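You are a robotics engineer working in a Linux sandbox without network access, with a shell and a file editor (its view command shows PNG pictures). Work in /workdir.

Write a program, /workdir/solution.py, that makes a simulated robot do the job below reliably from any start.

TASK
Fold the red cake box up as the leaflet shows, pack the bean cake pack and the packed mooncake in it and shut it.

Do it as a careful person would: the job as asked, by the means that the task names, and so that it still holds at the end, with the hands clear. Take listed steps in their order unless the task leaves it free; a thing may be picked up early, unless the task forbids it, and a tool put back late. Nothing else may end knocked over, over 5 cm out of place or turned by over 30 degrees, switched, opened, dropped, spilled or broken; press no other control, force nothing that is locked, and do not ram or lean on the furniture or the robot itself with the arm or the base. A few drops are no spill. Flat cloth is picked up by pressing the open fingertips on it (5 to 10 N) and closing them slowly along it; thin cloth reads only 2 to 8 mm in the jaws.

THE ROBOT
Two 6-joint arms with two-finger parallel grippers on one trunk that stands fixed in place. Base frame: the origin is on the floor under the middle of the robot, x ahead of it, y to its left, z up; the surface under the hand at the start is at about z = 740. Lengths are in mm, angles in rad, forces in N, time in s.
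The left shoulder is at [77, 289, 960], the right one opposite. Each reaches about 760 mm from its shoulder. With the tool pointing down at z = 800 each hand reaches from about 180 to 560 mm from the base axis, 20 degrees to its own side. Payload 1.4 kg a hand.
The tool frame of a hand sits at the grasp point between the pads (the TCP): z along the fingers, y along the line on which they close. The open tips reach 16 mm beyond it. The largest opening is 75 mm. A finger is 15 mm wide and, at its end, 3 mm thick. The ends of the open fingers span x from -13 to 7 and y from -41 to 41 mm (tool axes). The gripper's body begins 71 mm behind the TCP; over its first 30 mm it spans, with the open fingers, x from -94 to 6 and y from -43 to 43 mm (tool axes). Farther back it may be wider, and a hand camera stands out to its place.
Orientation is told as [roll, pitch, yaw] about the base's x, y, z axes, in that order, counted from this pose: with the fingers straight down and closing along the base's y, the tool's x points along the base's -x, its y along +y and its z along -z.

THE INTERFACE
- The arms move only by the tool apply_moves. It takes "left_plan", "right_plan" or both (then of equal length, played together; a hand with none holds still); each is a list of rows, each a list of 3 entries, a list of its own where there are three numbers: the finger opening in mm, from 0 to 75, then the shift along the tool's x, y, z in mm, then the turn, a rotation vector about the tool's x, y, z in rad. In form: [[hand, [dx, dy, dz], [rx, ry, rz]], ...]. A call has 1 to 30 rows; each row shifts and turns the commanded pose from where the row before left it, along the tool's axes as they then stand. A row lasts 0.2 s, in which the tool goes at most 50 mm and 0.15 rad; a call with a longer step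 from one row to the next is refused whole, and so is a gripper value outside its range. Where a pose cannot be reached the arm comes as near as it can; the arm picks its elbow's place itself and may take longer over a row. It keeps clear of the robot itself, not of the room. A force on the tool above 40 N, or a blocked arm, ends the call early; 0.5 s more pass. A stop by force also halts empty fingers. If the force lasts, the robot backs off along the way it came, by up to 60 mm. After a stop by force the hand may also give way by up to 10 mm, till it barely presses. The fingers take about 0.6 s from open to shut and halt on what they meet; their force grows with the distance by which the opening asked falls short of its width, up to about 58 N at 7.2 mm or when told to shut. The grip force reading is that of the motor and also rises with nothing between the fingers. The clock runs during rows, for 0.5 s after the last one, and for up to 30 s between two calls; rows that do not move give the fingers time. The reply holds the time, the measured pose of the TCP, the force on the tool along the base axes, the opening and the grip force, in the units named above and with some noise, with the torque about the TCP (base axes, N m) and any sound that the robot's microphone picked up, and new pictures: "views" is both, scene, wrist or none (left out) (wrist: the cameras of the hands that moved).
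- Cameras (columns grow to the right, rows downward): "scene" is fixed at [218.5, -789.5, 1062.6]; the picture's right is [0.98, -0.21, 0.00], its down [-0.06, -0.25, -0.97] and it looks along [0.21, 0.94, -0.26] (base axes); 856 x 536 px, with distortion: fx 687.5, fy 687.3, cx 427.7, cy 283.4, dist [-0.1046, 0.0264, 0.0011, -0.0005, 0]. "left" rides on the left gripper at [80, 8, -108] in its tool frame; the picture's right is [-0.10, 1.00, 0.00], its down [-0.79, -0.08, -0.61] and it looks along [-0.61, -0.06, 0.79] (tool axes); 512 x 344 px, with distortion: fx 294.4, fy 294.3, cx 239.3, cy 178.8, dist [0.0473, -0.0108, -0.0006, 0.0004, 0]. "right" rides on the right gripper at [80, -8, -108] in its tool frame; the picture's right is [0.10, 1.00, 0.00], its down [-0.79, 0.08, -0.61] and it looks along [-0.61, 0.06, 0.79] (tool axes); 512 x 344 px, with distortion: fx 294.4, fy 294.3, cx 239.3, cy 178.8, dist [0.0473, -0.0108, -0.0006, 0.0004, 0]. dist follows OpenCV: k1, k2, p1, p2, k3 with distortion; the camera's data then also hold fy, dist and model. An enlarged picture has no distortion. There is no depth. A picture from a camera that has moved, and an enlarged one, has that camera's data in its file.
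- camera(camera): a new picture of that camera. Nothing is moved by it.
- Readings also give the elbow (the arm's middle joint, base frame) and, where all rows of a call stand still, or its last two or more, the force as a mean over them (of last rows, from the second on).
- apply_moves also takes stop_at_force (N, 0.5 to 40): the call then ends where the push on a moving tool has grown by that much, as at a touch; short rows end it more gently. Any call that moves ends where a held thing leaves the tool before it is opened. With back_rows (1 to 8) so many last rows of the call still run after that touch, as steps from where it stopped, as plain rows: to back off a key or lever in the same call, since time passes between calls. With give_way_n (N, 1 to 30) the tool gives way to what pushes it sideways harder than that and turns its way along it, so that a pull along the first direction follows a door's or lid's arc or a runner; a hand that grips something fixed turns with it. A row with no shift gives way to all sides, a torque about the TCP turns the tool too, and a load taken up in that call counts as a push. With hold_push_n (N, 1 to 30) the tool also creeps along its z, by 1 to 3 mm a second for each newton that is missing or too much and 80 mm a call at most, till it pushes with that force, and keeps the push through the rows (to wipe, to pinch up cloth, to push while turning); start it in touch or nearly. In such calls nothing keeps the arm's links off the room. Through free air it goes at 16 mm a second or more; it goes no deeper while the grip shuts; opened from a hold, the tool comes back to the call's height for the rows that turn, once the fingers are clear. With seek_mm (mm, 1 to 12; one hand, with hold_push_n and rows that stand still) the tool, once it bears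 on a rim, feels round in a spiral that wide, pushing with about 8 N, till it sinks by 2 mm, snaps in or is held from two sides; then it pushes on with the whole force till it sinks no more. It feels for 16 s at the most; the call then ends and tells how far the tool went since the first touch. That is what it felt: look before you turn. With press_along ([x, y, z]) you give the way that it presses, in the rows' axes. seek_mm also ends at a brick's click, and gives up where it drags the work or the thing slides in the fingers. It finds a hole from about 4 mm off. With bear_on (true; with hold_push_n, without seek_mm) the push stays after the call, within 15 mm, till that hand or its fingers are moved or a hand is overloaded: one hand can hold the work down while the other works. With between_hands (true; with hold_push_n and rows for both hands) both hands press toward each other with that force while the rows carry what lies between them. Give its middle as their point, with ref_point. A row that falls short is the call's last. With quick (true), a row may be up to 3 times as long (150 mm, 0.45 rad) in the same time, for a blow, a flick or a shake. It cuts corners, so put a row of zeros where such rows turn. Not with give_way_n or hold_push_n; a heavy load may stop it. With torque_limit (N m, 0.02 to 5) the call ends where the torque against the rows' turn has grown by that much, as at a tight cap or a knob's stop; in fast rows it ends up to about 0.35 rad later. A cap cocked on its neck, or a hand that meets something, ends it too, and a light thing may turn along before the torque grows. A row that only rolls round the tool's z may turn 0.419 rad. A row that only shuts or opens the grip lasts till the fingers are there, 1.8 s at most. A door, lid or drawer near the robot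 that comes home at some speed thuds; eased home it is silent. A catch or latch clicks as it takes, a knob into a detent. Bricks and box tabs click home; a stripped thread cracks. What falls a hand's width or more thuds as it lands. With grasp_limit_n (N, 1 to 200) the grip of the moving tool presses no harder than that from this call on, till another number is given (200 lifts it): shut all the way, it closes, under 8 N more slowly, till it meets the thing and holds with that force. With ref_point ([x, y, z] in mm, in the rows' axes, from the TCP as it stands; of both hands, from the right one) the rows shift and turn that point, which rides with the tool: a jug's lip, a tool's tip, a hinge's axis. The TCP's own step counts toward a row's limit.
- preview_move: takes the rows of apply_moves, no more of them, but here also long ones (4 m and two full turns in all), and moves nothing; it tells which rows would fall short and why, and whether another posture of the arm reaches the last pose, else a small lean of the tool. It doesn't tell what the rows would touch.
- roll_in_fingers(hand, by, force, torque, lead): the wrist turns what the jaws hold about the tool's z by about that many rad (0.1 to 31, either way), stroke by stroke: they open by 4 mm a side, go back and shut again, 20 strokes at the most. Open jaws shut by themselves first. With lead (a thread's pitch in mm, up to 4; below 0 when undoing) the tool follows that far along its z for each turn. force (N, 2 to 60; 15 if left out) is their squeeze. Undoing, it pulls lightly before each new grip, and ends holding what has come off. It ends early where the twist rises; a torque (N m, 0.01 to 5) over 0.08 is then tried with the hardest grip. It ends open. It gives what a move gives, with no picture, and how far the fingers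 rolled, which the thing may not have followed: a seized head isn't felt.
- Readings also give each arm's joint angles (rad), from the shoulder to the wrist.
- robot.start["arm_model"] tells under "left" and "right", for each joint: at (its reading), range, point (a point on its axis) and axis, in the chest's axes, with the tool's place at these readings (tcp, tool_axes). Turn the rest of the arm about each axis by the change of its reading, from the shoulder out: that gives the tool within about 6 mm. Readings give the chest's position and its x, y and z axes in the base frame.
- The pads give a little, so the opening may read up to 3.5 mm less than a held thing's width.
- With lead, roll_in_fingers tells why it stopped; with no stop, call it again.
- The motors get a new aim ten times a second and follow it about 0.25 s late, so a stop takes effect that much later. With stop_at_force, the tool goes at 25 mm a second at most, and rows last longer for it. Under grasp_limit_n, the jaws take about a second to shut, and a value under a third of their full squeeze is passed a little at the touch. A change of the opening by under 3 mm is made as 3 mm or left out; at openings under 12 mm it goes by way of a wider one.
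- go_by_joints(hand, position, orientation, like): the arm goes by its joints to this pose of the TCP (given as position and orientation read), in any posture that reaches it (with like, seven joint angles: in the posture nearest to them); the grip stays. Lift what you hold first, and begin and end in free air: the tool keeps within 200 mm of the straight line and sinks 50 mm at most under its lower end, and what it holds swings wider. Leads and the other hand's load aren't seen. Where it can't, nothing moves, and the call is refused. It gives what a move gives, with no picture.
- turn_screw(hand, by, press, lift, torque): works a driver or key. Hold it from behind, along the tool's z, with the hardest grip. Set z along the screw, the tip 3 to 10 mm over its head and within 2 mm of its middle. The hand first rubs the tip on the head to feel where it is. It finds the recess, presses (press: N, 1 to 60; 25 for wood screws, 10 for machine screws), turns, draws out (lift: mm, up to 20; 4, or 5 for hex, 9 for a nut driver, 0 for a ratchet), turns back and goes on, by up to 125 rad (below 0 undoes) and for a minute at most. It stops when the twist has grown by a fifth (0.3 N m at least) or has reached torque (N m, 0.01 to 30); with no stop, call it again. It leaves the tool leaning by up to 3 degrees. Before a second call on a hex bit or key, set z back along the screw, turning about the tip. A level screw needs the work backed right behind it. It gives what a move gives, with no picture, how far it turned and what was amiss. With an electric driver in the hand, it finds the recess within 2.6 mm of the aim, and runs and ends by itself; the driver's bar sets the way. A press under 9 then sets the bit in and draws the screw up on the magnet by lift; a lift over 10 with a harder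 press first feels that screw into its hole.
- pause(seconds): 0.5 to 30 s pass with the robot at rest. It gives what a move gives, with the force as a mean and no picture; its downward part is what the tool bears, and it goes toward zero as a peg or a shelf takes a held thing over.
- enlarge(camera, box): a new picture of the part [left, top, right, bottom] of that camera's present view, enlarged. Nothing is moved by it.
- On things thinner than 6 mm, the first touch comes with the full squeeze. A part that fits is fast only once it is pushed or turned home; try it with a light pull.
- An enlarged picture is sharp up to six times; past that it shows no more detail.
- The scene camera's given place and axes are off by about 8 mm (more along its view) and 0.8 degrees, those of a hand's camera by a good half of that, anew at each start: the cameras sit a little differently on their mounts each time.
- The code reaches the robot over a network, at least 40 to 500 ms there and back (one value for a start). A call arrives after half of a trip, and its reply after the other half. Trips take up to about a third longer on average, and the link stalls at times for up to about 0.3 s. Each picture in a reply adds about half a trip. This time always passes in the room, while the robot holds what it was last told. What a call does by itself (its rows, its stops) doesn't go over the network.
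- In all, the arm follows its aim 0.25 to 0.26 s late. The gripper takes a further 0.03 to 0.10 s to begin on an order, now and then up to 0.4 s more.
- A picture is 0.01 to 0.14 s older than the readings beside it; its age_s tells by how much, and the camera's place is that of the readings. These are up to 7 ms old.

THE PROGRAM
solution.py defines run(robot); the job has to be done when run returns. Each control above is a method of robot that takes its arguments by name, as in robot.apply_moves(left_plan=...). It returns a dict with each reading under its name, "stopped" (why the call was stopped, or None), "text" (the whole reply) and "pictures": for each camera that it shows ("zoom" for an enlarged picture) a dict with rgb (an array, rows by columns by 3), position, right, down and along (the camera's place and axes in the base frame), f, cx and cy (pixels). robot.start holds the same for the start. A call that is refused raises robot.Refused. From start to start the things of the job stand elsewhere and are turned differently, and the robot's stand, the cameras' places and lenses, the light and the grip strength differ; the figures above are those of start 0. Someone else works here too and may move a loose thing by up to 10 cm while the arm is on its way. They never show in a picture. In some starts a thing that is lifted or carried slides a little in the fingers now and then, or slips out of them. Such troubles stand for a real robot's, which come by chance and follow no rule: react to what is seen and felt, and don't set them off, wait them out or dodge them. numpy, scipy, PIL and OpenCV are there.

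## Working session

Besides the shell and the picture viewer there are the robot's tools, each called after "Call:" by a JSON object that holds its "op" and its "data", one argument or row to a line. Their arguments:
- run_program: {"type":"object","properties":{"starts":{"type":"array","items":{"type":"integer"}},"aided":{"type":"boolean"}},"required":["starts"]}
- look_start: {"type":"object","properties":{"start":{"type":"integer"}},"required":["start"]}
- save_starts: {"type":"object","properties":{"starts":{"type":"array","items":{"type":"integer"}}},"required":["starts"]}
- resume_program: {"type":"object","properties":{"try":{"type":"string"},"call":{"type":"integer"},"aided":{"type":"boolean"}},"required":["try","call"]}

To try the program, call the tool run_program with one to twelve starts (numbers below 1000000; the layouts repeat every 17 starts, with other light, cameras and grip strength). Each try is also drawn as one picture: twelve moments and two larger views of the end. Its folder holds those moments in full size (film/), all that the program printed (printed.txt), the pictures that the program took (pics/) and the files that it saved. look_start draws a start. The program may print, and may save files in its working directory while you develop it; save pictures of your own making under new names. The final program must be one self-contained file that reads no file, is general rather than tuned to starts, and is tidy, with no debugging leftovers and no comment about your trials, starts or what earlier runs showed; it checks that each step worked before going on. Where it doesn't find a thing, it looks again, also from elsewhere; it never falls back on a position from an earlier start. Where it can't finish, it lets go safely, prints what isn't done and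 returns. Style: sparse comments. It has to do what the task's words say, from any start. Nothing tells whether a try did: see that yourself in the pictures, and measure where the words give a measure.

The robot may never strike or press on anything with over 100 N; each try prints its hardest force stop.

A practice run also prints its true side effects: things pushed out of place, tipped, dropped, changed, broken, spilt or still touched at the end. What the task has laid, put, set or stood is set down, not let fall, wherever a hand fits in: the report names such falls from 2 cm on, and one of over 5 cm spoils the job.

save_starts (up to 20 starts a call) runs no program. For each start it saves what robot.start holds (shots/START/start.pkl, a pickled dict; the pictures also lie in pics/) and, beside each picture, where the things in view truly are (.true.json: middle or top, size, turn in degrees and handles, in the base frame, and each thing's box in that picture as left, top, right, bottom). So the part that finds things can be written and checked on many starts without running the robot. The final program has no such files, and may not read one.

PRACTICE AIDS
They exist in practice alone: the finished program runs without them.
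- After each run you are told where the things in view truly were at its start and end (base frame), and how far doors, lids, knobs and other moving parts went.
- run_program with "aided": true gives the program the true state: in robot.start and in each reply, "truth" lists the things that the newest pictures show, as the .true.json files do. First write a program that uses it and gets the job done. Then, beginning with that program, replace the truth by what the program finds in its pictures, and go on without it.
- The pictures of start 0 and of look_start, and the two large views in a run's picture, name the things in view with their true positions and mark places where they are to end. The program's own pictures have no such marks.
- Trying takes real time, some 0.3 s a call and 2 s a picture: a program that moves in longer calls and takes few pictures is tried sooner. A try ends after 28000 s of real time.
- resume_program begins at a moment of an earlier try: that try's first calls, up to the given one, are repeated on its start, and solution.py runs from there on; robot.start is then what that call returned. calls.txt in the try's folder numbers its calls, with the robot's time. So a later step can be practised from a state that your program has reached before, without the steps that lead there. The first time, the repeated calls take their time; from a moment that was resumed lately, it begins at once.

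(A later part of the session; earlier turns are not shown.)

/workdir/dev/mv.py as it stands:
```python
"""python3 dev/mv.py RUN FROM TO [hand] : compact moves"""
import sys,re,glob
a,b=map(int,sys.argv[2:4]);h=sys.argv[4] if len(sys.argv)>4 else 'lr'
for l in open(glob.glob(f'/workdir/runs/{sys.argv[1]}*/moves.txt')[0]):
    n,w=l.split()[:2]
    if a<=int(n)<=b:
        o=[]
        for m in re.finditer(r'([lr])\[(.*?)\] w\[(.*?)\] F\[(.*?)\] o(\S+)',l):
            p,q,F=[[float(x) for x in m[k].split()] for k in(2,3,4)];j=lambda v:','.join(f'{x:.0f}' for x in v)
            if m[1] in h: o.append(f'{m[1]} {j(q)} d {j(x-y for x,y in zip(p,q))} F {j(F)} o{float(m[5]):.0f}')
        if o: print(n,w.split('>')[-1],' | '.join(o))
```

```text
truly, at the start (base frame, mm): red cake box middle [407.0, 87.0, 741.0], turned -89.0 degrees; bean cake pack middle [609.0, -89.0, 750.0], turned -141.0 degrees; red cake box inside top [411.0, 87.0, 743.0], turned -89.0 degrees; packed mooncake middle [374.0, -236.0, 751.0], turned -12.0 degrees; red cake box front wall middle [312.0, 85.0, 741.0], turned to 0.0 degrees (shut 90.0, open 0.0); red cake box left front ear middle [310.0, 197.0, 741.0], turned to -0.0 degrees (shut 90.0, open 0.0); red cake box right front ear middle [315.0, -28.0, 741.0], turned to -0.0 degrees (shut 90.0, open 0.0); red cake box left outer wall middle [404.0, 209.0, 741.0], turned to 0.0 degrees (shut 90.0, open 0.0); red cake box left wall top middle [403.0, 247.0, 741.0], turned to 0.0 degrees (shut 90.0, open 0.0); red cake box right outer wall middle [409.0, -36.0, 741.0], turned to 0.0 degrees (shut 90.0, open 0.0); red cake box back wall middle [502.0, 89.0, 741.0], turned to -0.0 degrees (shut 90.0, open 0.0); red cake box left inner wall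 middle [402.0, 283.0, 741.0], turned to 0.0 degrees (shut 90.0, open 0.0); red cake box right wall top middle [410.0, -73.0, 741.0], turned to 0.0 degrees (shut 90.0, open 0.0); red cake box left back ear middle [498.0, 201.0, 741.0], turned to 0.0 degrees (shut 90.0, open 0.0); red cake box right back ear middle [503.0, -24.0, 741.0], turned to 0.0 degrees (shut 90.0, open 0.0); red cake box right inner wall middle [411.0, -110.0, 741.0], turned to 0.0 degrees (shut 90.0, open 0.0)
truly, at the end (base frame, mm): red cake box left wall top middle [398.0, 159.0, 809.0], turned to 93.0 degrees (shut 90.0, open 0.0); red cake box right wall top middle [402.0, -12.0, 810.0], turned to 86.6 degrees (shut 90.0, open 0.0); red cake box left outer wall middle [398.0, 162.0, 776.0], turned to 89.6 degrees (shut 90.0, open 0.0); red cake box left lid wing middle [399.0, 151.0, 782.0], turned to 90.1 degrees (shut 90.0, open 0.0); red cake box right outer wall middle [402.0, -15.0, 776.0], turned to 89.6 degrees (shut 90.0, open 0.0); red cake box right lid wing middle [402.0, -3.0, 782.0], turned to 91.0 degrees (shut 90.0, open 0.0); red cake box left inner wall middle [398.0, 155.0, 776.0], turned to 86.4 degrees (shut 90.0, open 0.0); red cake box right inner wall middle [402.0, -8.0, 776.0], turned to 92.8 degrees (shut 90.0, open 0.0); red cake box lid middle [400.0, 74.0, 807.0], turned to 91.1 degrees (shut 90.0, open 0.0); red cake box front wall middle [338.0, 72.0, 775.0], turned to 89.2 degrees (shut 90.0, open 0.0); red cake box tuck flap middle [341.0, 72.0, 774.0], turned to 88.5 degrees (shut 90.0, open 0.0); red cake box back wall middle [461.0, 75.0, 776.0], turned to 91.1 degrees (shut 90.0, open 0.0)
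truly, parts that move: red cake box front wall turns from 90 (shut) to 0 (open) degrees: 0 at the start, 0 to 157.6 on the way, 89.2 at the end; red cake box left front ear turns from 90 (shut) to 0 (open) degrees: -0 at the start, -64.3 to 171.5 on the way, 89.5 at the end; red cake box right front ear turns from 90 (shut) to 0 (open) degrees: -0 at the start, -64.3 to 172 on the way, 89.5 at the end; red cake box left outer wall turns from 90 (shut) to 0 (open) degrees: 0 at the start, -0.1 to 90.4 on the way, 89.6 at the end; red cake box left wall top turns from 90 (shut) to 0 (open) degrees: 0 at the start, 0 to 98.3 on the way, 93 at the end; red cake box right outer wall turns from 90 (shut) to 0 (open) degrees: 0 at the start, 0 to 90.5 on the way, 89.6 at the end; red cake box back wall turns from 90 (shut) to 0 (open) degrees: -0 at the start, -0 to 149.6 on the way, 91.1 at the end; red cake box left inner wall turns from 90 (shut) to 0 (open) degrees: 0 at the start, 0 to 119 on the way, 86.4 at the end
calls 443 t 885.8 real 1427

start 145: the program ran to its end; ended at 960 s after 447 calls; force stops 0; side effects: none; picture: runs/122_start145/film.png
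truly, at the start (base frame, mm): red cake box middle [311.0, 195.0, 741.0], turned -92.0 degrees; bean cake pack middle [317.0, -83.0, 750.0], turned -63.0 degrees; red cake box inside top [315.0, 195.0, 743.0], turned -92.0 degrees; packed mooncake middle [537.0, -97.0, 751.0], turned 52.0 degrees; red cake box left back ear middle [408.0, 305.0, 741.0], turned to 0.0 degrees (shut 90.0, open 0.0); red cake box left outer wall middle [314.0, 318.0, 741.0], turned to 0.0 degrees (shut 90.0, open 0.0); red cake box back wall middle [406.0, 193.0, 741.0], turned to -0.0 degrees (shut 90.0, open 0.0); red cake box left wall top middle [315.0, 355.0, 741.0], turned to 0.0 degrees (shut 90.0, open 0.0); red cake box left inner wall middle [316.0, 392.0, 741.0], turned to 0.0 degrees (shut 90.0, open 0.0); red cake box left lid wing middle [503.0, 292.0, 741.0], turned to 0.0 degrees (shut 90.0, open 0.0); red cake box left front ear middle [220.0, 310.0, 741.0], turned to -0.0 degrees (shut 90.0, open 0.0); red cake box lid middle [500.0, 190.0, 741.0], turned to -0.0 degrees (shut 90.0, open 0.0); yellow t-shirt middle [477.0, -406.0, 766.0], its own corners (two of the hem, then the upper outer ends) [[495.0, -414.0, 741.0], [461.0, -356.0, 741.0], [439.0, -319.0, 745.0], [543.0, -479.0, 741.0]], the middle of its top edge [476.0, -291.0, 741.0], 24% lying open; red cake box front wall middle [215.0, 198.0, 741.0], turned to 0.0 degrees (shut 90.0, open 0.0); red cake box right back ear middle [402.0, 80.0, 741.0], turned to 0.0 degrees (shut 90.0, open 0.0); red cake box right outer wall middle [307.0, 73.0, 741.0], turned to 0.0 degrees (shut 90.0, open 0.0)
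truly, at the end (base frame, mm): red cake box middle [399.0, 65.0, 741.0], turned -90.0 degrees; red cake box right wall top middle [399.0, -21.0, 809.0], turned to 93.6 degrees (shut 90.0, open 0.0); red cake box left wall top middle [399.0, 150.0, 809.0], turned to 93.0 degrees (shut 90.0, open 0.0); red cake box right outer wall middle [399.0, -24.0, 776.0], turned to 89.6 degrees (shut 90.0, open 0.0); red cake box right lid wing middle [399.0, -11.0, 782.0], turned to 92.5 degrees (shut 90.0, open 0.0); red cake box left outer wall middle [399.0, 153.0, 776.0], turned to 89.6 degrees (shut 90.0, open 0.0); red cake box left lid wing middle [400.0, 141.0, 782.0], turned to 90.9 degrees (shut 90.0, open 0.0); red cake box right inner wall middle [399.0, -17.0, 776.0], turned to 85.8 degrees (shut 90.0, open 0.0); red cake box left inner wall middle [399.0, 146.0, 776.0], turned to 86.4 degrees (shut 90.0, open 0.0); red cake box lid middle [399.0, 65.0, 807.0], turned to 91.1 degrees (shut 90.0, open 0.0); red cake box front wall middle [337.0, 65.0, 775.0], turned to 89.3 degrees (shut 90.0, open 0.0); red cake box tuck flap middle [340.0, 65.0, 774.0], turned to 88.5 degrees (shut 90.0, open 0.0); red cake box back wall middle [460.0, 64.0, 776.0], turned to 91.1 degrees (shut 90.0, open 0.0); yellow t-shirt middle [477.0, -406.0, 766.0], its own corners (two of the hem, then the upper outer ends) [[495.0, -414.0, 741.0], [461.0, -356.0, 741.0], [439.0, -319.0, 745.0], [543.0, -479.0, 741.0]], the middle of its top edge [476.0, -291.0, 741.0], 24% lying open
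truly, parts that move: red cake box left back ear turns from 90 (shut) to 0 (open) degrees: 0 at the start, -34 to 172 on the way, 89.6 at the end; red cake box left outer wall turns from 90 (shut) to 0 (open) degrees: 0 at the start, -0.1 to 90.4 on the way, 89.6 at the end; red cake box back wall turns from 90 (shut) to 0 (open) degrees: -0 at the start, -0 to 150.5 on the way, 91.1 at the end; red cake box left wall top turns from 90 (shut) to 0 (open) degrees: 0 at the start, 0 to 98.2 on the way, 93 at the end; red cake box left inner wall turns from 90 (shut) to 0 (open) degrees: 0 at the start, 0 to 119.2 on the way, 86.4 at the end; red cake box left lid wing turns from 90 (shut) to 0 (open) degrees: 0 at the start, -31.6 to 172 on the way, 90.9 at the end; red cake box left front ear turns from 90 (shut) to 0 (open) degrees: -0 at the start, -59.7 to 169.5 on the way, 89.5 at the end; red cake box lid turns from 90 (shut) to 0 (open) degrees: -0 at the start, -15.4 to 91.1 on the way, 91.1 at the end
calls 447 t 959.5 real 1573

start 146: the program ran to its end; ended at 1039 s after 509 calls; force stops 2, the hardest at 40 N; side effects: none; picture: runs/122_start146/film.png
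truly, at the start (base frame, mm): red cake box middle [391.0, 180.0, 741.0], turned -104.0 degrees; bean cake pack middle [476.0, -198.0, 750.0], turned -91.0 degrees; red cake box inside top [395.0, 179.0, 743.0], turned -104.0 degrees; packed mooncake middle [324.0, -206.0, 751.0], turned 41.0 degrees; red cake box right front ear middle [273.0, 93.0, 742.0], turned to -0.0 degrees (shut 90.0, open 0.0); red cake box front wall middle [298.0, 202.0, 741.0], turned to 0.0 degrees (shut 90.0, open 0.0); red cake box right outer wall middle [362.0, 61.0, 741.0], turned to -0.0 degrees (shut 90.0, open 0.0); red cake box right wall top middle [353.0, 25.0, 741.0], turned to 0.0 degrees (shut 90.0, open 0.0); red cake box right inner wall middle [345.0, -11.0, 741.0], turned to 0.0 degrees (shut 90.0, open 0.0); red cake box right back ear middle [456.0, 49.0, 741.0], turned to 0.0 degrees (shut 90.0, open 0.0); red cake box back wall middle [484.0, 158.0, 741.0], turned to -0.0 degrees (shut 90.0, open 0.0); red cake box left front ear middle [325.0, 311.0, 741.0], turned to -0.0 degrees (shut 90.0, open 0.0); red cake box left outer wall middle [419.0, 299.0, 741.0], turned to 0.0 degrees (shut 90.0, open 0.0); red cake box left wall top middle [428.0, 335.0, 741.0], turned to 0.0 degrees (shut 90.0, open 0.0); red cake box left back ear middle [509.0, 267.0, 741.0], turned to 0.0 degrees (shut 90.0, open 0.0); yellow t-shirt middle [477.0, -506.0, 766.0], its own corners (two of the hem, then the upper outer ends) [[495.0, -514.0, 741.0], [461.0, -456.0, 741.0], [439.0, -419.0, 745.0], [543.0, -579.0, 741.0]], the middle of its top edge [476.0, -391.0, 741.0], 24% lying open
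truly, at the end (base frame, mm): red cake box left wall top middle [412.0, 142.0, 809.0], turned to 92.9 degrees (shut 90.0, open 0.0); red cake box right wall top middle [406.0, -29.0, 810.0], turned to 86.4 degrees (shut 90.0, open 0.0); red cake box left outer wall middle [412.0, 145.0, 776.0], turned to 89.6 degrees (shut 90.0, open 0.0); red cake box right outer wall middle [406.0, -32.0, 776.0], turned to 89.6 degrees (shut 90.0, open 0.0); red cake box left lid wing middle [412.0, 133.0, 782.0], turned to 89.9 degrees (shut 90.0, open 0.0); red cake box right lid wing middle [407.0, -21.0, 782.0], turned to 89.5 degrees (shut 90.0, open 0.0); red cake box right inner wall middle [406.0, -25.0, 776.0], turned to 93.0 degrees (shut 90.0, open 0.0); red cake box left inner wall middle [412.0, 138.0, 776.0], turned to 86.4 degrees (shut 90.0, open 0.0); red cake box lid middle [409.0, 56.0, 807.0], turned to 91.1 degrees (shut 90.0, open 0.0); red cake box front wall middle [347.0, 59.0, 775.0], turned to 89.2 degrees (shut 90.0, open 0.0); red cake box tuck flap middle [350.0, 58.0, 774.0], turned to 88.6 degrees (shut 90.0, open 0.0); red cake box back wall middle [470.0, 54.0, 776.0], turned to 91.1 degrees (shut 90.0, open 0.0); yellow t-shirt middle [477.0, -506.0, 766.0], its own corners (two of the hem, then the upper outer ends) [[495.0, -514.0, 741.0], [461.0, -456.0, 741.0], [439.0, -419.0, 745.0], [543.0, -579.0, 741.0]], the middle of its top edge [476.0, -391.0, 741.0], 24% lying open
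truly, parts that move: red cake box right front ear turns from 90 (shut) to 0 (open) degrees: -0 at the start, -72.9 to 172 on the way, 89.5 at the end; red cake box front wall turns from 90 (shut) to 0 (open) degrees: 0 at the start, 0 to 160 on the way, 89.2 at the end; red cake box right outer wall turns from 90 (shut) to 0 (open) degrees: -0 at the start, -0 to 90.5 on the way, 89.6 at the end; red cake box right wall top turns from 90 (shut) to 0 (open) degrees: 0 at the start, 0 to 98.3 on the way, 86.4 at the end; red cake box right inner wall turns from 90 (shut) to 0 (open) degrees: 0 at the start, 0 to 117.3 on the way, 93 at the end; red cake box right back ear turns from 90 (shut) to 0 (open) degrees: 0 at the start, -33.9 to 171.5 on the way, 89.5 at the end; red cake box back wall turns from 90 (shut) to 0 (open) degrees: -0 at the start, -0 to 150.6 on the way, 91.1 at the end; red cake box left front ear turns from 90 (shut) to 0 (open) degrees: -0 at the start, -72.9 to 171 on the way, 89.5 at the end
setting the packed mooncake aside: stopped in row 2 (right hand): the force on the tool passed its limit at 40 N (the readings are from after the stop); the commanded pose is now the measured one
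raising the back wall: stopped in row 3 (left hand): the force on the tool passed its limit at 40 N (the readings are from after the stop); the commanded pose is now the measured one
calls 509 t 1038.2 real 1643

start 147: the program ran to its end; ended at 970 s after 464 calls; force stops 0; side effects: none; picture: runs/122_start147/film.png
truly, at the start (base frame, mm): red cake box middle [298.0, -2.0, 741.0], turned -90.0 degrees; bean cake pack middle [460.0, -225.0, 750.0], turned -129.0 degrees; red cake box inside top [302.0, -2.0, 743.0], turned -90.0 degrees; packed mooncake middle [354.0, -341.0, 751.0], turned 140.0 degrees; red cake box right inner wall middle [299.0, -198.0, 741.0], turned to 0.0 degrees (shut 90.0, open 0.0); red cake box front wall middle [202.0, -2.0, 741.0], turned to 0.0 degrees (shut 90.0, open 0.0); red cake box left outer wall middle [297.0, 121.0, 741.0], turned to 0.0 degrees (shut 90.0, open 0.0); red cake box left front ear middle [202.0, 110.0, 741.0], turned to -0.0 degrees (shut 90.0, open 0.0); red cake box left wall top middle [296.0, 158.0, 741.0], turned to 0.0 degrees (shut 90.0, open 0.0); red cake box back wall middle [393.0, -1.0, 741.0], turned to -0.0 degrees (shut 90.0, open 0.0); red cake box right wall top middle [299.0, -161.0, 741.0], turned to 0.0 degrees (shut 90.0, open 0.0); red cake box left back ear middle [391.0, 112.0, 741.0], turned to 0.0 degrees (shut 90.0, open 0.0); red cake box left inner wall middle [296.0, 195.0, 741.0], turned to 0.0 degrees (shut 90.0, open 0.0); red cake box right outer wall middle [298.0, -124.0, 741.0], turned to 0.0 degrees (shut 90.0, open 0.0); red cake box right front ear middle [204.0, -115.0, 741.0], turned to -0.0 degrees (shut 90.0, open 0.0); red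 cake box right back ear middle [393.0, -113.0, 741.0], turned to 0.0 degrees (shut 90.0, open 0.0)
truly, at the end (base frame, mm): red cake box right wall top middle [399.0, -25.0, 809.0], turned to 92.6 degrees (shut 90.0, open 0.0); red cake box left wall top middle [406.0, 145.0, 809.0], turned to 93.6 degrees (shut 90.0, open 0.0); red cake box right outer wall middle [399.0, -29.0, 776.0], turned to 89.6 degrees (shut 90.0, open 0.0); red cake box left outer wall middle [406.0, 148.0, 776.0], turned to 89.6 degrees (shut 90.0, open 0.0); red cake box right lid wing middle [400.0, -16.0, 782.0], turned to 92.6 degrees (shut 90.0, open 0.0); red cake box left lid wing middle [406.0, 136.0, 782.0], turned to 90.8 degrees (shut 90.0, open 0.0); red cake box right inner wall middle [399.0, -21.0, 776.0], turned to 86.8 degrees (shut 90.0, open 0.0); red cake box left inner wall middle [406.0, 141.0, 776.0], turned to 85.8 degrees (shut 90.0, open 0.0); red cake box lid middle [403.0, 60.0, 807.0], turned to 91.1 degrees (shut 90.0, open 0.0); red cake box front wall middle [341.0, 62.0, 775.0], turned to 89.2 degrees (shut 90.0, open 0.0); red cake box tuck flap middle [344.0, 62.0, 774.0], turned to 88.5 degrees (shut 90.0, open 0.0); red cake box back wall middle [463.0, 57.0, 776.0], turned to 91.1 degrees (shut 90.0, open 0.0)
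truly, parts that move: red cake box right inner wall turns from 90 (shut) to 0 (open) degrees: 0 at the start, 0 to 104.9 on the way, 86.8 at the end; red cake box front wall turns from 90 (shut) to 0 (open) degrees: 0 at the start, 0 to 159.3 on the way, 89.2 at the end; red cake box left outer wall turns from 90 (shut) to 0 (open) degrees: 0 at the start, -0.1 to 90.4 on the way, 89.6 at the end; red cake box left front ear turns from 90 (shut) to 0 (open) degrees: -0 at the start, -71.1 to 171.8 on the way, 89.5 at the end; red cake box left wall top turns from 90 (shut) to 0 (open) degrees: 0 at the start, 0 to 98.1 on the way, 93.6 at the end; red cake box back wall turns from 90 (shut) to 0 (open) degrees: -0 at the start, -0 to 150.1 on the way, 91.1 at the end; red cake box right wall top turns from 90 (shut) to 0 (open) degrees: 0 at the start, 0 to 98.3 on the way, 92.6 at the end; red cake box left back ear turns from 90 (shut) to 0 (open) degrees: 0 at the start, -32.2 to 172 on the way, 89.6 at the end
calls 464 t 969.7 real 1620

start 148: the program ran to its end; ended at 996 s after 437 calls; force stops 0; side effects: none; picture: runs/122_start148/film.png
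truly, at the start (base frame, mm): red cake box middle [325.0, 46.0, 741.0], turned -87.0 degrees; bean cake pack middle [509.0, -232.0, 750.0], turned 88.0 degrees; red cake box inside top [329.0, 47.0, 743.0], turned -87.0 degrees; packed mooncake middle [331.0, -347.0, 751.0], turned 177.0 degrees; red cake box front wall middle [230.0, 41.0, 741.0], turned to 0.0 degrees (shut 90.0, open 0.0); red cake box right front ear middle [238.0, -72.0, 741.0], turned to -0.0 degrees (shut 90.0, open 0.0); red cake box left front ear middle [225.0, 153.0, 741.0], turned to -0.0 degrees (shut 90.0, open 0.0); red cake box right outer wall middle [332.0, -76.0, 741.0], turned to 0.0 degrees (shut 90.0, open 0.0); red cake box left outer wall middle [318.0, 169.0, 741.0], turned to 0.0 degrees (shut 90.0, open 0.0); red cake box back wall middle [421.0, 52.0, 741.0], turned to -0.0 degrees (shut 90.0, open 0.0); red cake box right wall top middle [335.0, -113.0, 741.0], turned to 0.0 degrees (shut 90.0, open 0.0); red cake box right inner wall middle [337.0, -150.0, 741.0], turned to 0.0 degrees (shut 90.0, open 0.0); red cake box left wall top middle [316.0, 206.0, 741.0], turned to 0.0 degrees (shut 90.0, open 0.0); red cake box right back ear middle [426.0, -61.0, 741.0], turned to 0.0 degrees (shut 90.0, open 0.0); red cake box left back ear middle [413.0, 164.0, 741.0], turned to 0.0 degrees (shut 90.0, open 0.0); red cake box left inner wall middle [314.0, 243.0, 741.0], turned to 0.0 degrees (shut 90.0, open 0.0)
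truly, at the end (base frame, mm): red cake box right wall top middle [415.0, -22.0, 809.0], turned to 91.1 degrees (shut 90.0, open 0.0); red cake box left wall top middle [417.0, 149.0, 809.0], turned to 93.8 degrees (shut 90.0, open 0.0); red cake box right outer wall middle [415.0, -25.0, 776.0], turned to 89.6 degrees (shut 90.0, open 0.0); red cake box left outer wall middle [417.0, 152.0, 776.0], turned to 89.6 degrees (shut 90.0, open 0.0); red cake box right lid wing middle [416.0, -13.0, 782.0], turned to 90.5 degrees (shut 90.0, open 0.0); red cake box left lid wing middle [418.0, 140.0, 782.0], turned to 90.3 degrees (shut 90.0, open 0.0); red cake box right inner wall middle [415.0, -18.0, 776.0], turned to 88.3 degrees (shut 90.0, open 0.0); red cake box left inner wall middle [417.0, 145.0, 776.0], turned to 85.6 degrees (shut 90.0, open 0.0); red cake box lid middle [417.0, 63.0, 807.0], turned to 91.1 degrees (shut 90.0, open 0.0); red cake box front wall middle [354.0, 64.0, 775.0], turned to 89.2 degrees (shut 90.0, open 0.0); red cake box tuck flap middle [357.0, 64.0, 774.0], turned to 88.5 degrees (shut 90.0, open 0.0); red cake box back wall middle [477.0, 63.0, 776.0], turned to 91.1 degrees (shut 90.0, open 0.0)
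truly, parts that move: red cake box front wall turns from 90 (shut) to 0 (open) degrees: 0 at the start, 0 to 153.1 on the way, 89.2 at the end; red cake box right front ear turns from 90 (shut) to 0 (open) degrees: -0 at the start, -49.3 to 172 on the way, 89.5 at the end; red cake box left front ear turns from 90 (shut) to 0 (open) degrees: -0 at the start, -49.3 to 169.3 on the way, 89.5 at the end; red cake box right outer wall turns from 90 (shut) to 0 (open) degrees: 0 at the start, 0 to 90.5 on the way, 89.6 at the end; red cake box left outer wall turns from 90 (shut) to 0 (open) degrees: 0 at the start, 0 to 90.4 on the way, 89.6 at the end; red cake box back wall turns from 90 (shut) to 0 (open) degrees: -0 at the start, -0 to 150.3 on the way, 91.1 at the end; red cake box right wall top turns from 90 (shut) to 0 (open) degrees: 0 at the start, 0 to 98.2 on the way, 91.1 at the end; red cake box right inner wall turns from 90 (shut) to 0 (open) degrees: 0 at the start, 0 to 102.3 on the way, 88.3 at the end
calls 437 t 995.8 real 1608

start 150: the program ran to its end; ended at 310 s after 215 calls; force stops 0; side effects: none; picture: runs/122_start150/film.png
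truly, at the start (base frame, mm): red cake box middle [288.0, 208.0, 741.0], turned -67.0 degrees; bean cake pack middle [301.0, -202.0, 750.0], turned 52.0 degrees; red cake box inside top [291.0, 210.0, 743.0], turned -67.0 degrees; packed mooncake middle [252.0, -75.0, 751.0], turned 11.0 degrees; red cake box right front ear middle [244.0, 68.0, 741.0], turned to -0.0 degrees (shut 90.0, open 0.0); red cake box right inner wall middle [364.0, 27.0, 741.0], turned to 0.0 degrees (shut 90.0, open 0.0); red cake box right wall top middle [349.0, 60.0, 741.0], turned to 0.0 degrees (shut 90.0, open 0.0); red cake box right outer wall middle [335.0, 95.0, 741.0], turned to 0.0 degrees (shut 90.0, open 0.0); red cake box back wall middle [376.0, 245.0, 741.0], turned to -0.0 degrees (shut 90.0, open 0.0); red cake box left back ear middle [331.0, 348.0, 741.0], turned to 0.0 degrees (shut 90.0, open 0.0); red cake box left outer wall middle [241.0, 321.0, 741.0], turned to 0.0 degrees (shut 90.0, open 0.0); red cake box left wall top middle [226.0, 355.0, 741.0], turned to 0.0 degrees (shut 90.0, open 0.0); red cake box lid middle [463.0, 281.0, 741.0], turned to -0.0 degrees (shut 90.0, open 0.0); red cake box left lid wing middle [424.0, 376.0, 741.0], turned to 0.0 degrees (shut 90.0, open 0.0); red cake box front wall middle [200.0, 171.0, 741.0], turned to 0.0 degrees (shut 90.0, open 0.0); red cake box right back ear middle [418.0, 141.0, 741.0], turned to 0.0 degrees (shut 90.0, open 0.0)
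truly, at the end (base frame, mm): red cake box middle [267.0, 124.0, 742.0], turned -98.0 degrees; bean cake pack middle [394.0, -258.0, 750.0], turned -1.0 degrees; red cake box inside top [271.0, 124.0, 743.0], turned -98.0 degrees; packed mooncake middle [497.0, -289.0, 751.0], turned -90.0 degrees; red cake box right inner wall middle [241.0, -71.0, 742.0], turned to -0.0 degrees (shut 90.0, open 0.0); red cake box right wall top middle [245.0, -34.0, 742.0], turned to 0.2 degrees (shut 90.0, open 0.0); red cake box left inner wall middle [293.0, 319.0, 742.0], turned to 0.0 degrees (shut 90.0, open 0.0); red cake box left wall top middle [288.0, 283.0, 742.0], turned to 0.2 degrees (shut 90.0, open 0.0); red cake box right front ear middle [159.0, 25.0, 742.0], turned to 0.0 degrees (shut 90.0, open 0.0); red cake box right outer wall middle [250.0, 3.0, 742.0], turned to -0.0 degrees (shut 90.0, open 0.0); red cake box left front ear middle [189.0, 248.0, 742.0], turned to 0.0 degrees (shut 90.0, open 0.0); red cake box left outer wall middle [283.0, 246.0, 742.0], turned to -0.0 degrees (shut 90.0, open 0.0); red cake box right back ear middle [345.0, 0.0, 742.0], turned to 0.1 degrees (shut 90.0, open 0.0); red cake box left back ear middle [375.0, 223.0, 742.0], turned to 0.1 degrees (shut 90.0, open 0.0); red cake box front wall middle [173.0, 137.0, 742.0], turned to 0.0 degrees (shut 90.0, open 0.0); red cake box back wall middle [362.0, 111.0, 742.0], turned to -0.0 degrees (shut 90.0, open 0.0)
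truly, parts that move: red cake box right front ear turns from 90 (shut) to 0 (open) degrees: -0 at the start, -0 to -0 on the way, 0 at the end; red cake box right inner wall turns from 90 (shut) to 0 (open) degrees: 0 at the start, 0 to 0 on the way, -0 at the end; red cake box right wall top turns from 90 (shut) to 0 (open) degrees: 0 at the start, 0 to 0.2 on the way, 0.2 at the end; red cake box right outer wall turns from 90 (shut) to 0 (open) degrees: 0 at the start, 0 to 0 on the way, -0 at the end; red cake box back wall turns from 90 (shut) to 0 (open) degrees: -0 at the start, -0 to -0 on the way, -0 at the end; red cake box left back ear turns from 90 (shut) to 0 (open) degrees: 0 at the start, 0 to 0.1 on the way, 0.1 at the end; red cake box left outer wall turns from 90 (shut) to 0 (open) degrees: 0 at the start, 0 to 0 on the way, -0 at the end; red cake box left wall top turns from 90 (shut) to 0 (open) degrees: 0 at the start, 0 to 0.2 on the way, 0.2 at the end
moving the blank: left hand out of reach, approached as far as the arm can: row 2 (row 2: the arm would meet the robot's body; short by 16.0 mm and 0.07 rad)
bending the wing: the finger has slid over the edge
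bending the wing: the finger has slid over the edge
bending the wing: the finger has slid over the edge
bending the wing: the finger has slid over the edge
bending the wing: the finger has slid over the edge
TROUBLE bending the wing ['fold_box', 'ensure']
calls 215 t 310.1 real 352

start 152: the program ran to its end; ended at 983 s after 473 calls; force stops 0; side effects: none; picture: runs/122_start152/film.png
truly, at the start (base frame, mm): red cake box middle [313.0, 169.0, 741.0], turned -83.0 degrees; bean cake pack middle [511.0, -170.0, 750.0], turned 4.0 degrees; red cake box inside top [317.0, 170.0, 743.0], turned -83.0 degrees; packed mooncake middle [360.0, -186.0, 751.0], turned -173.0 degrees; yellow t-shirt middle [477.0, -456.0, 766.0], its own corners (two of the hem, then the upper outer ends) [[495.0, -464.0, 741.0], [461.0, -406.0, 741.0], [439.0, -369.0, 745.0], [543.0, -529.0, 741.0]], the middle of its top edge [476.0, -341.0, 741.0], 24% lying open; red cake box front wall middle [219.0, 158.0, 741.0], turned to 0.0 degrees (shut 90.0, open 0.0); red cake box back wall middle [408.0, 181.0, 741.0], turned to -0.0 degrees (shut 90.0, open 0.0); red cake box right outer wall middle [328.0, 48.0, 741.0], turned to 0.0 degrees (shut 90.0, open 0.0); red cake box left outer wall middle [299.0, 291.0, 741.0], turned to 0.0 degrees (shut 90.0, open 0.0); red cake box right front ear middle [234.0, 46.0, 741.0], turned to -0.0 degrees (shut 90.0, open 0.0); red cake box left front ear middle [206.0, 269.0, 741.0], turned to -0.0 degrees (shut 90.0, open 0.0); red cake box right wall top middle [333.0, 11.0, 741.0], turned to 0.0 degrees (shut 90.0, open 0.0); red cake box right back ear middle [421.0, 69.0, 741.0], turned to 0.0 degrees (shut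 90.0, open 0.0); red cake box left back ear middle [393.0, 292.0, 741.0], turned to 0.0 degrees (shut 90.0, open 0.0); red cake box left wall top middle [294.0, 328.0, 741.0], turned to 0.0 degrees (shut 90.0, open 0.0); red cake box right inner wall middle [337.0, -26.0, 741.0], turned to 0.0 degrees (shut 90.0, open 0.0)
truly, at the end (base frame, mm): red cake box middle [422.0, 78.0, 741.0], turned -86.0 degrees; red cake box right wall top middle [427.0, -7.0, 810.0], turned to 85.4 degrees (shut 90.0, open 0.0); red cake box left wall top middle [416.0, 163.0, 809.0], turned to 93.2 degrees (shut 90.0, open 0.0); red cake box right outer wall middle [427.0, -11.0, 776.0], turned to 89.6 degrees (shut 90.0, open 0.0); red cake box right lid wing middle [427.0, 1.0, 782.0], turned to 90.6 degrees (shut 90.0, open 0.0); red cake box left outer wall middle [416.0, 166.0, 776.0], turned to 89.6 degrees (shut 90.0, open 0.0); red cake box left lid wing middle [417.0, 154.0, 782.0], turned to 90.4 degrees (shut 90.0, open 0.0); red cake box right inner wall middle [427.0, -4.0, 777.0], turned to 93.9 degrees (shut 90.0, open 0.0); red cake box left inner wall middle [416.0, 159.0, 776.0], turned to 86.2 degrees (shut 90.0, open 0.0); red cake box lid middle [422.0, 78.0, 807.0], turned to 91.1 degrees (shut 90.0, open 0.0); red cake box front wall middle [360.0, 74.0, 775.0], turned to 89.2 degrees (shut 90.0, open 0.0); red cake box tuck flap middle [363.0, 74.0, 774.0], turned to 88.5 degrees (shut 90.0, open 0.0); red cake box back wall middle [482.0, 81.0, 776.0], turned to 91.1 degrees (shut 90.0, open 0.0); yellow t-shirt middle [477.0, -456.0, 766.0], its own corners (two of the hem, then the upper outer ends) [[495.0, -464.0, 741.0], [461.0, -406.0, 741.0], [439.0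, -369.0, 745.0], [543.0, -529.0, 741.0]], the middle of its top edge [476.0, -341.0, 741.0], 24% lying open
truly, parts that move: red cake box front wall turns from 90 (shut) to 0 (open) degrees: 0 at the start, 0 to 159.8 on the way, 89.2 at the end; red cake box back wall turns from 90 (shut) to 0 (open) degrees: -0 at the start, -0 to 149.1 on the way, 91.1 at the end; red cake box right outer wall turns from 90 (shut) to 0 (open) degrees: 0 at the start, 0 to 90.4 on the way, 89.6 at the end; red cake box left outer wall turns from 90 (shut) to 0 (open) degrees: 0 at the start, -0.1 to 90.4 on the way, 89.6 at the end; red cake box right front ear turns from 90 (shut) to 0 (open) degrees: -0 at the start, -72.5 to 172 on the way, 89.5 at the end; red cake box left front ear turns from 90 (shut) to 0 (open) degrees: -0 at the start, -72.5 to 170.5 on the way, 89.5 at the end; red cake box right wall top turns from 90 (shut) to 0 (open) degrees: 0 at the start, 0 to 98.4 on the way, 85.4 at the end; red cake box right back ear turns from 90 (shut) to 0 (open) degrees: 0 at the start, -28.9 to 172 on the way, 89.5 at the end
setting the bean cake pack aside: the bean cake pack is out of sight
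calls 473 t 982.9 real 1579
```

```bash
cd /workdir; cut -c1-220 runs/122_start150/log.txt | tail -45; python3 dev/mv.py 122_start150 100 215 l | grep -E "lift_edge|bend_wing" | head -24
```

```text
11 prepare bean ['0.97', '0.98', '0.99', '0.99', '0.99', '0.99', '0.44', '0.49'] [ 295. -198.   52.] box[-144. -380.   29.] d[-6.  4.] 0 
11 prepare pack ['0.82', '0.82', '0.68', '0.69', '0.74', '0.74'] [245. -73.  12.] box[-141. -245.  -11.] d[-7.  2.] 1 
13 set_aside>handy>locate bean ['0.98', '0.98'] [ 295. -195.   52.] box[-144. -377.   29.] d[-6.  7.] 0 
17 set_aside>take>astray bean ['0.90', '0.90'] [ 294. -195.   51.] box[-144. -376.   28.] d[-7.  7.] -1 
19 set_aside>take>astray bean ['0.91', '0.91'] [ 295. -194.   52.] box[-143. -376.   29.] d[-6.  8.] 0 
31 set_aside>handy>locate bean ['0.97', '0.97'] [ 386. -250.    0.] box[ -81. -464.  -23.] d[-8.  8.] 1 
34 set_aside>handy>locate pack ['0.90', '0.90'] [244. -69.  11.] box[-141. -241.  -12.] d[-8.  6.] 0 
40 set_aside>take>astray pack ['0.94', '0.94'] [243. -67.  11.] box[-140. -239.  -12.] d[-9.  8.] 0 
42 set_aside>take>astray pack ['0.94', '0.94'] [243. -67.  11.] box[-141. -239.  -12.] d[-9.  8.] 0 
54 set_aside>handy>locate pack ['0.86', '0.85'] [ 491. -279.    0.] box[   3. -532.  -23.] d[-6. 10.] 0 
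56    !! prepare>look None None ["left hand out of reach, approached as far as the arm can row 17 (row 17: the arm would meet the robot's body; short by 12.0 mm and 0.017 rad)"]
58 prepare>look lr  487/502 [276 210  24] d[-12   2   1] 0s
59    !! prepare>drag_blank>shove None None ["left hand out of reach, approached as far as the arm can row 2 (row 2: the arm would meet the robot's body; short by 16.0 mm and 0.07 rad)"]
72 prepare>drag_blank>look lr  484/497 [277 212  24] d[-11   4   1] 0s
77 drag_blank>shove>look lr  486/498 [278 168   8] d[-10   5   1] 0s
82 drag_blank>shove>look lr  466/479 [278 140   0] d[-10   6   1] 0s
84 prepare>calibrate>glance l  161/178 [278 140   0] d[-10   6   1] 0s
86 prepare>calibrate>glance l  202/225 [279 140   0] d[-9  6  1] 0s
88 prepare>calibrate>glance l  170/193 [279 140   0] d[-9  6  1] 0s
90 prepare>calibrate>glance l  119/126 [279 140   0] d[-9  6  1] 0s
92 prepare>calibrate>glance l  225/233 [279 140   0] d[-9  6  1] 0s
94 prepare>calibrate>glance l  144/153 [279 140   0] d[-9  6  1] 0s
96 prepare>calibrate>glance l  176/186 [279 140   0] d[-9  6  1] 0s
98 prepare>calibrate>glance l  139/152 [279 140   0] d[-9  6  1] 0s
100 prepare>calibrate>glance l  142/152 [279 140   0] d[-9  6  1] 0s
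103 prepare>calibrate>glance r  195/229 [278 140   0] d[-10   6   1] 0s
105 prepare>calibrate>glance r  199/226 [279 141   0] d[-9  7  1] 0s
107 prepare>calibrate>glance r  206/234 [278 140   0] d[-10   6   1] 0s
109 prepare>calibrate>glance r  101/105 [278 140   0] d[-10   6   1] 0s
111 prepare>calibrate>glance r  243/251 [278 140   0] d[-10   6   1] 0s
113 prepare>calibrate>glance r  147/157 [278 140   0] d[-10   6   1] 0s
115 prepare>calibrate>glance r  165/189 [278 140   0] d[-10   6   1] 0s
117 prepare>calibrate>glance r  132/140 [278 140   0] d[-10   6   1] 0s
119 prepare>calibrate>glance r  152/180 [278 140   0] d[-10   6   1] 0s
125 bend_wing>lift_edge>glance l  65/74 [278 140   0] d[-10   6   1] 0s
138 look lr  460/470 [271 136  -2] d[-8  5  2] 0s
143 bend_wing>lift_edge>glance l  72/80 [270 136  -2] d[-9  5  2] 0s
156 look lr  448/457 [265 133  -4] d[-9  5  1] 0s
161 bend_wing>lift_edge>glance l  73/83 [265 133  -4] d[-9  5  1] 0s
174 look lr  438/449 [260 130  -6] d[-9  5  1] 0s
179 drag_blank>shove>look lr  445/455 [272 135  -2] d[-8  5  2] 0s
184 bend_wing>lift_edge>glance l  74/81 [271 135  -2] d[-9  5  2] 0s
197 look lr  441/454 [265 133  -4] d[-9  6  1] 0s
202 bend_wing>lift_edge>glance l  67/77 [265 132  -4] d[-9  5  1] 0s
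215 look lr  435/444 [259 130  -6] d[-8  6  2] 0s
121 bend_wing l 199,110,71 d 6,-11,5 F 4,-0,1 o75
124 lift_edge l 198,105,19 d 6,-9,3 F 2,0,-1 o75
126 lift_edge l 198,104,5 d 6,-8,3 F -1,-0,-2 o75
127 lift_edge l 198,93,8 d 1,-53,8 F 0,0,0 o75
139 bend_wing l 199,110,71 d 7,-10,3 F 4,-1,0 o75
142 lift_edge l 198,105,19 d 9,-10,7 F -1,-0,-1 o75
144 lift_edge l 198,104,5 d 4,-10,2 F 4,0,-4 o75
145 lift_edge l 198,93,8 d -1,-52,6 F 4,-1,0 o75
157 bend_wing l 199,110,71 d 7,-10,6 F 5,-1,-1 o75
160 lift_edge l 198,105,19 d 10,-9,8 F -2,-1,-1 o75
162 lift_edge l 198,104,5 d 4,-10,2 F 3,1,-3 o75
163 lift_edge l 198,93,7 d -1,-50,7 F -0,-1,1 o75
180 bend_wing l 199,110,71 d 6,-9,5 F 5,-1,0 o74
183 lift_edge l 198,105,19 d 8,-9,9 F 1,-0,0 o74
185 lift_edge l 198,104,5 d 6,-8,4 F -1,-0,-3 o74
186 lift_edge l 198,93,9 d 2,-53,7 F 2,-0,0 o74
198 bend_wing l 199,110,71 d 7,-10,4 F 6,-0,1 o74
201 lift_edge l 198,105,19 d 11,-10,7 F -1,1,-0 o74
203 lift_edge l 198,104,5 d 7,-9,3 F 0,-0,-3 o74
204 lift_edge l 198,93,8 d 0,-52,7 F -1,-0,-0 o74
```

```bash
cd /workdir; grep -n "passed its limit" runs/122_*/log.txt runs/118_*/log.txt | cut -c1-140; grep -c leant runs/122_*/log.txt | tr '\n' ' '; grep -h "??" runs/122_*/log.txt | cut -c1-200 | sed 's/^[0-9]*//' | sort | uniq -c
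```

```text
runs/122_start138/log.txt:45:192    !! raise_back None stopped in row 5 (left hand): the force on the tool passed its limit at 40 N (the rea
runs/122_start140/log.txt:45:180    !! drag_blank>shove None stopped in row 4 (left hand): the force on the tool passed its limit at 40 N (t
runs/122_start146/log.txt:11:41    !! prepare>set_aside>take None stopped in row 2 (right hand): the force on the tool passed its limit at 4
runs/122_start146/log.txt:47:206    !! raise_back None stopped in row 3 (left hand): the force on the tool passed its limit at 40 N (the rea
runs/118_start124/log.txt:35:121    !! drag_blank>shove None stopped in row 4 (right hand): the force on the tool passed its limit at 40 N (
runs/122_start132/log.txt:0 runs/122_start138/log.txt:0 runs/122_start140/log.txt:0 runs/122_start141/log.txt:0 runs/122_start142/log.txt:0 runs/122_start143/log.txt:0 runs/122_start145/log.txt:0 runs/122_start146/log.txt:0 runs/122_start147/log.txt:0 runs/122_start148/log.txt:0 runs/122_start150/log.txt:0 runs/122_start152/log.txt:0 
```

```bash
cd /workdir; grep -n "go_by_joints" runs/122_start150/calls.txt | cut -c1-200 | head -20; python3 dev/mv.py 122_start150 54 128 l; sed -n 55,72p runs/122_start150/calls.txt | cut -c1-160
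```

```text
2:2 3.0 s go_by_joints
3:3 3.7 s go_by_joints
69:69 86.1 s go_by_joints
70:70 86.9 s go_by_joints
56 look l -61,180,213 d 1,0,0 F -1,1,-1 o75
59 shove l -58,169,194 d 0,0,0 F 0,0,-1 o0
62 back_off l -60,173,214 d 1,0,-4 F 0,1,2 o16
63 back_off l -60,189,214 d 2,-2,-4 F 1,1,1 o16
70 look l -70,187,213 d 5,-2,-2 F 0,-0,1 o75
73 shove l 1,125,24 d 7,-6,-1 F -0,-0,-2 o0
74 shove l 27,61,73 d 6,-5,0 F -0,0,1 o0
75 look l -70,187,213 d 8,-2,-2 F -0,1,2 o75
78 shove l 1,125,24 d 8,-5,-1 F -0,-1,-2 o0
79 shove l 23,78,73 d 7,-3,1 F -0,-0,2 o0
80 look l -70,187,213 d 6,-2,-1 F 0,1,2 o75
83 calibrate l 62,125,71 d 4,-6,-1 F 0,0,-0 o75
85 calibrate l 64,142,103 d 7,-7,4 F -1,1,0 o75
87 calibrate l 91,122,123 d 6,-4,0 F 3,-0,1 o75
89 calibrate l 70,71,66 d 7,-5,3 F -2,0,1 o75
91 calibrate l 1,75,209 d 4,-2,1 F -1,1,-0 o75
93 calibrate l 77,51,88 d 6,-5,3 F -2,1,-0 o75
95 calibrate l -21,44,97 d 6,-2,2 F -2,1,0 o75
97 calibrate l 50,8,106 d 1,-6,1 F 1,-1,-0 o75
99 calibrate l 102,108,62 d 7,-7,3 F 0,1,0 o75
101 calibrate l -70,187,212 d 8,0,-1 F -0,2,1 o75
121 bend_wing l 199,110,71 d 6,-11,5 F 4,-0,1 o75
124 lift_edge l 198,105,19 d 6,-9,3 F 2,0,-1 o75
126 lift_edge l 198,104,5 d 6,-8,3 F -1,-0,-2 o75
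127 lift_edge l 198,93,8 d 1,-53,8 F 0,0,0 o75
55 70.2 s preview_move
56 74.3 s apply_moves
57 74.3 s camera
58 74.4 s camera
59 76.2 s apply_moves
60 77.4 s apply_moves
61 78.2 s apply_moves
62 79.2 s apply_moves
63 80.2 s apply_moves
64 81.3 s apply_moves
65 82.1 s apply_moves
66 83.1 s apply_moves
67 84.1 s apply_moves
68 85.3 s apply_moves
69 86.1 s go_by_joints
70 86.9 s go_by_joints
71 87.0 s camera
72 87.1 s camera
```

```bash
cd /workdir; python3 dev/mv.py 122_start138 186 194; echo; python3 dev/mv.py 122_start146 200 208; echo; python3 dev/mv.py 122_start146 34 43 r; echo; python3 dev/mv.py 122_start140 176 182; echo;  python3 dev/mv.py 118_start124 118 122; sed -n '/^1[67][0-9] /p' runs/122_start140/log.txt | cut -c1-200
```

```text
186 look l -70,188,213 d -2,-3,-3 F 3,1,1 o75 | r -70,-187,213 d 5,1,3 F -1,-2,-0 o75
189 raise_back r -15,-125,30 d 0,0,2 F 1,-0,-2 o0 | l 221,170,5 d 0,-3,4 F 5,1,-1 o0
190 press_on r -15,-125,5 d -4,-1,-3 F 1,0,-5 o0
191 press_on r -15,-125,2 d -3,-2,1 F 2,2,-12 o0
192 raise_back l 226,72,7 d 0,0,1 F 2,0,-0 o0

200 look l -70,187,213 d 0,0,-1 F 2,1,2 o75 | r -70,-187,213 d 0,-2,-2 F -0,2,1 o75
203 raise_back r -15,-125,30 d 1,-1,0 F -1,-0,-1 o0 | l 225,171,7 d -4,-3,3 F 5,1,-2 o0
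204 press_on r -15,-125,5 d -2,-2,-2 F 1,-0,-5 o0
205 press_on r -15,-125,3 d -1,-1,1 F 1,-1,-11 o0
206 raise_back l 223,143,5 d 0,-1,0 F 0,0,-1 o0

37 take r 30,-382,38 d 1,0,0 F 1,-0,-1 o75
39 take r 30,-382,12 d -1,0,0 F -0,-0,-1 o75
41 take r 26,-385,5 d 0,1,1 F 2,0,-5 o74

176 look l -70,187,213 d 1,1,3 F -2,1,-1 o75 | r -70,-187,213 d -1,-2,0 F 1,1,2 o75
179 shove l 1,126,23 d 0,-2,1 F 0,0,-1 o0 | r 1,-123,23 d 0,1,0 F -0,-0,-1 o0
180 shove l 0,125,8 d 0,0,0 F 0,-0,0 o0 | r 0,-125,6 d 1,0,1 F -0,-0,-0 o0

120 shove l -2,124,23 d -2,1,0 F 1,-0,-2 o0 | r -0,-125,23 d -1,0,1 F 1,0,-1 o0
121 shove l -1,126,6 d 0,-1,1 F 0,0,-3 o0 | r -2,-125,6 d 0,0,0 F 0,-0,1 o0
163 bend_back>look lr  473/531 [327 127  -4] d[-10   0  -1] back:23? lwin:25? 10s
168 drag_blank>shove>look lr  447/506 [361 132  -1] d[-11   0  -1] back:20? lwin:25 10s
178 bend_front>look lr  423/506 [350 179 -21] d[-10  -3  -1] front:13 back:16? lbe:0(3) lwin:25? 10s
```

```bash
cd /workdir; cat > /tmp/dr.py <<'EOF'
import re,glob,numpy as np
for f in sorted(glob.glob('runs/122_*/moves.txt')+glob.glob('runs/119_*/moves.txt')):
    D={'l':[],'r':[]}
    for l in open(f):
        if not re.match(r'\d+ \S*look ',l): continue
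        for h,a,b in re.findall(r' ([lr])\[([^\]]*)\] w\[([^\]]*)\]',l):
            D[h].append(np.array(a.split(),float)-np.array(b.split(),float))
    print(f[5:17],*[f"{h} n{len(d)} mean{np.mean(d,0).round(0)} p50 {np.median(np.linalg.norm(d,axis=1)):.1f} max {np.linalg.norm(d,axis=1).max():.0f} >5:{(np.linalg.norm(d,axis=1)>5).sum()} |" for h,d in D.items()])
EOF
python3 /tmp/dr.py
```

```text
119_start128 l n32 mean[ 2. -0.  1.] p50 2.9 max 6 >5:1 | r n37 mean[-0. -0. -1.] p50 2.0 max 4 >5:0 |
119_start129 l n36 mean[1. 0. 0.] p50 2.2 max 6 >5:1 | r n32 mean[-0. -1. -0.] p50 2.1 max 5 >5:1 |
119_start130 l n32 mean[ 0. -0.  1.] p50 2.2 max 4 >5:0 | r n37 mean[ 0. -1.  1.] p50 2.0 max 3 >5:0 |
119_start131 l n29 mean[0. 0. 1.] p50 3.0 max 5 >5:1 | r n31 mean[-0. -1. -1.] p50 2.4 max 4 >5:0 |
119_start132 l n10 mean[ 1. -0.  1.] p50 2.2 max 5 >5:1 | r n10 mean[ 0. -2.  0.] p50 2.6 max 4 >5:0 |
119_start133 l n32 mean[1. 0. 2.] p50 2.9 max 5 >5:1 | r n34 mean[ 1. -0. -0.] p50 2.2 max 5 >5:0 |
119_start134 l n29 mean[1. 0. 1.] p50 2.4 max 5 >5:0 | r n29 mean[ 0. -0.  0.] p50 2.4 max 6 >5:2 |
119_start135 l n34 mean[1. 0. 1.] p50 2.4 max 5 >5:0 | r n34 mean[-0. -1. -1.] p50 2.2 max 6 >5:3 |
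119_start136 l n30 mean[0. 0. 1.] p50 2.4 max 4 >5:0 | r n30 mean[ 0. -0.  0.] p50 1.4 max 4 >5:0 |
119_start137 l n27 mean[1. 0. 1.] p50 2.2 max 6 >5:3 | r n28 mean[-0. -1. -0.] p50 2.4 max 5 >5:1 |
119_start138 l n13 mean[ 0. -0.  1.] p50 2.2 max 5 >5:0 | r n13 mean[-0. -1. -0.] p50 1.4 max 2 >5:0 |
119_start139 l n33 mean[ 1. -0.  1.] p50 2.2 max 5 >5:0 | r n34 mean[-0. -1.  0.] p50 2.0 max 6 >5:1 |
122_start132 l n30 mean[-0.  0. -0.] p50 1.6 max 4 >5:0 | r n32 mean[-1. -0. -1.] p50 2.8 max 6 >5:3 |
122_start138 l n32 mean[1. 0. 1.] p50 2.4 max 5 >5:0 | r n33 mean[ 1. -1.  0.] p50 2.0 max 8 >5:2 |
122_start140 l n43 mean[-0.  0.  1.] p50 2.2 max 6 >5:1 | r n50 mean[-0. -1. -1.] p50 2.4 max 12 >5:2 |
122_start141 l n32 mean[ 1. -0.  1.] p50 3.1 max 6 >5:3 | r n38 mean[-0. -0.  0.] p50 2.1 max 4 >5:0 |
122_start142 l n29 mean[0. 1. 1.] p50 2.4 max 5 >5:0 | r n31 mean[ 0.  0. -0.] p50 2.2 max 5 >5:0 |
122_start143 l n28 mean[ 0. -0.  1.] p50 2.6 max 4 >5:0 | r n29 mean[ 1. -1.  0.] p50 2.2 max 4 >5:0 |
122_start145 l n27 mean[ 1. -0.  1.] p50 2.8 max 5 >5:0 | r n30 mean[-1. -1. -2.] p50 2.2 max 6 >5:4 |
122_start146 l n31 mean[-0.  0.  1.] p50 2.2 max 5 >5:1 | r n35 mean[-0. -1. -1.] p50 2.4 max 5 >5:0 |
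122_start147 l n32 mean[ 1. -0.  1.] p50 2.2 max 4 >5:0 | r n32 mean[ 0. -1. -0.] p50 2.4 max 5 >5:0 |
122_start148 l n29 mean[0. 0. 0.] p50 2.2 max 6 >5:1 | r n34 mean[-0. -1. -2.] p50 2.6 max 6 >5:4 |
122_start150 l n10 mean[ 7. -1.  0.] p50 8.2 max 10 >5:9 | r n10 mean[ 0. -1. -0.] p50 2.1 max 4 >5:0 |
122_start152 l n29 mean[1. 0. 1.] p50 2.4 max 4 >5:0 | r n30 mean[-0. -1. -1.] p50 2.4 max 5 >5:0 |
```

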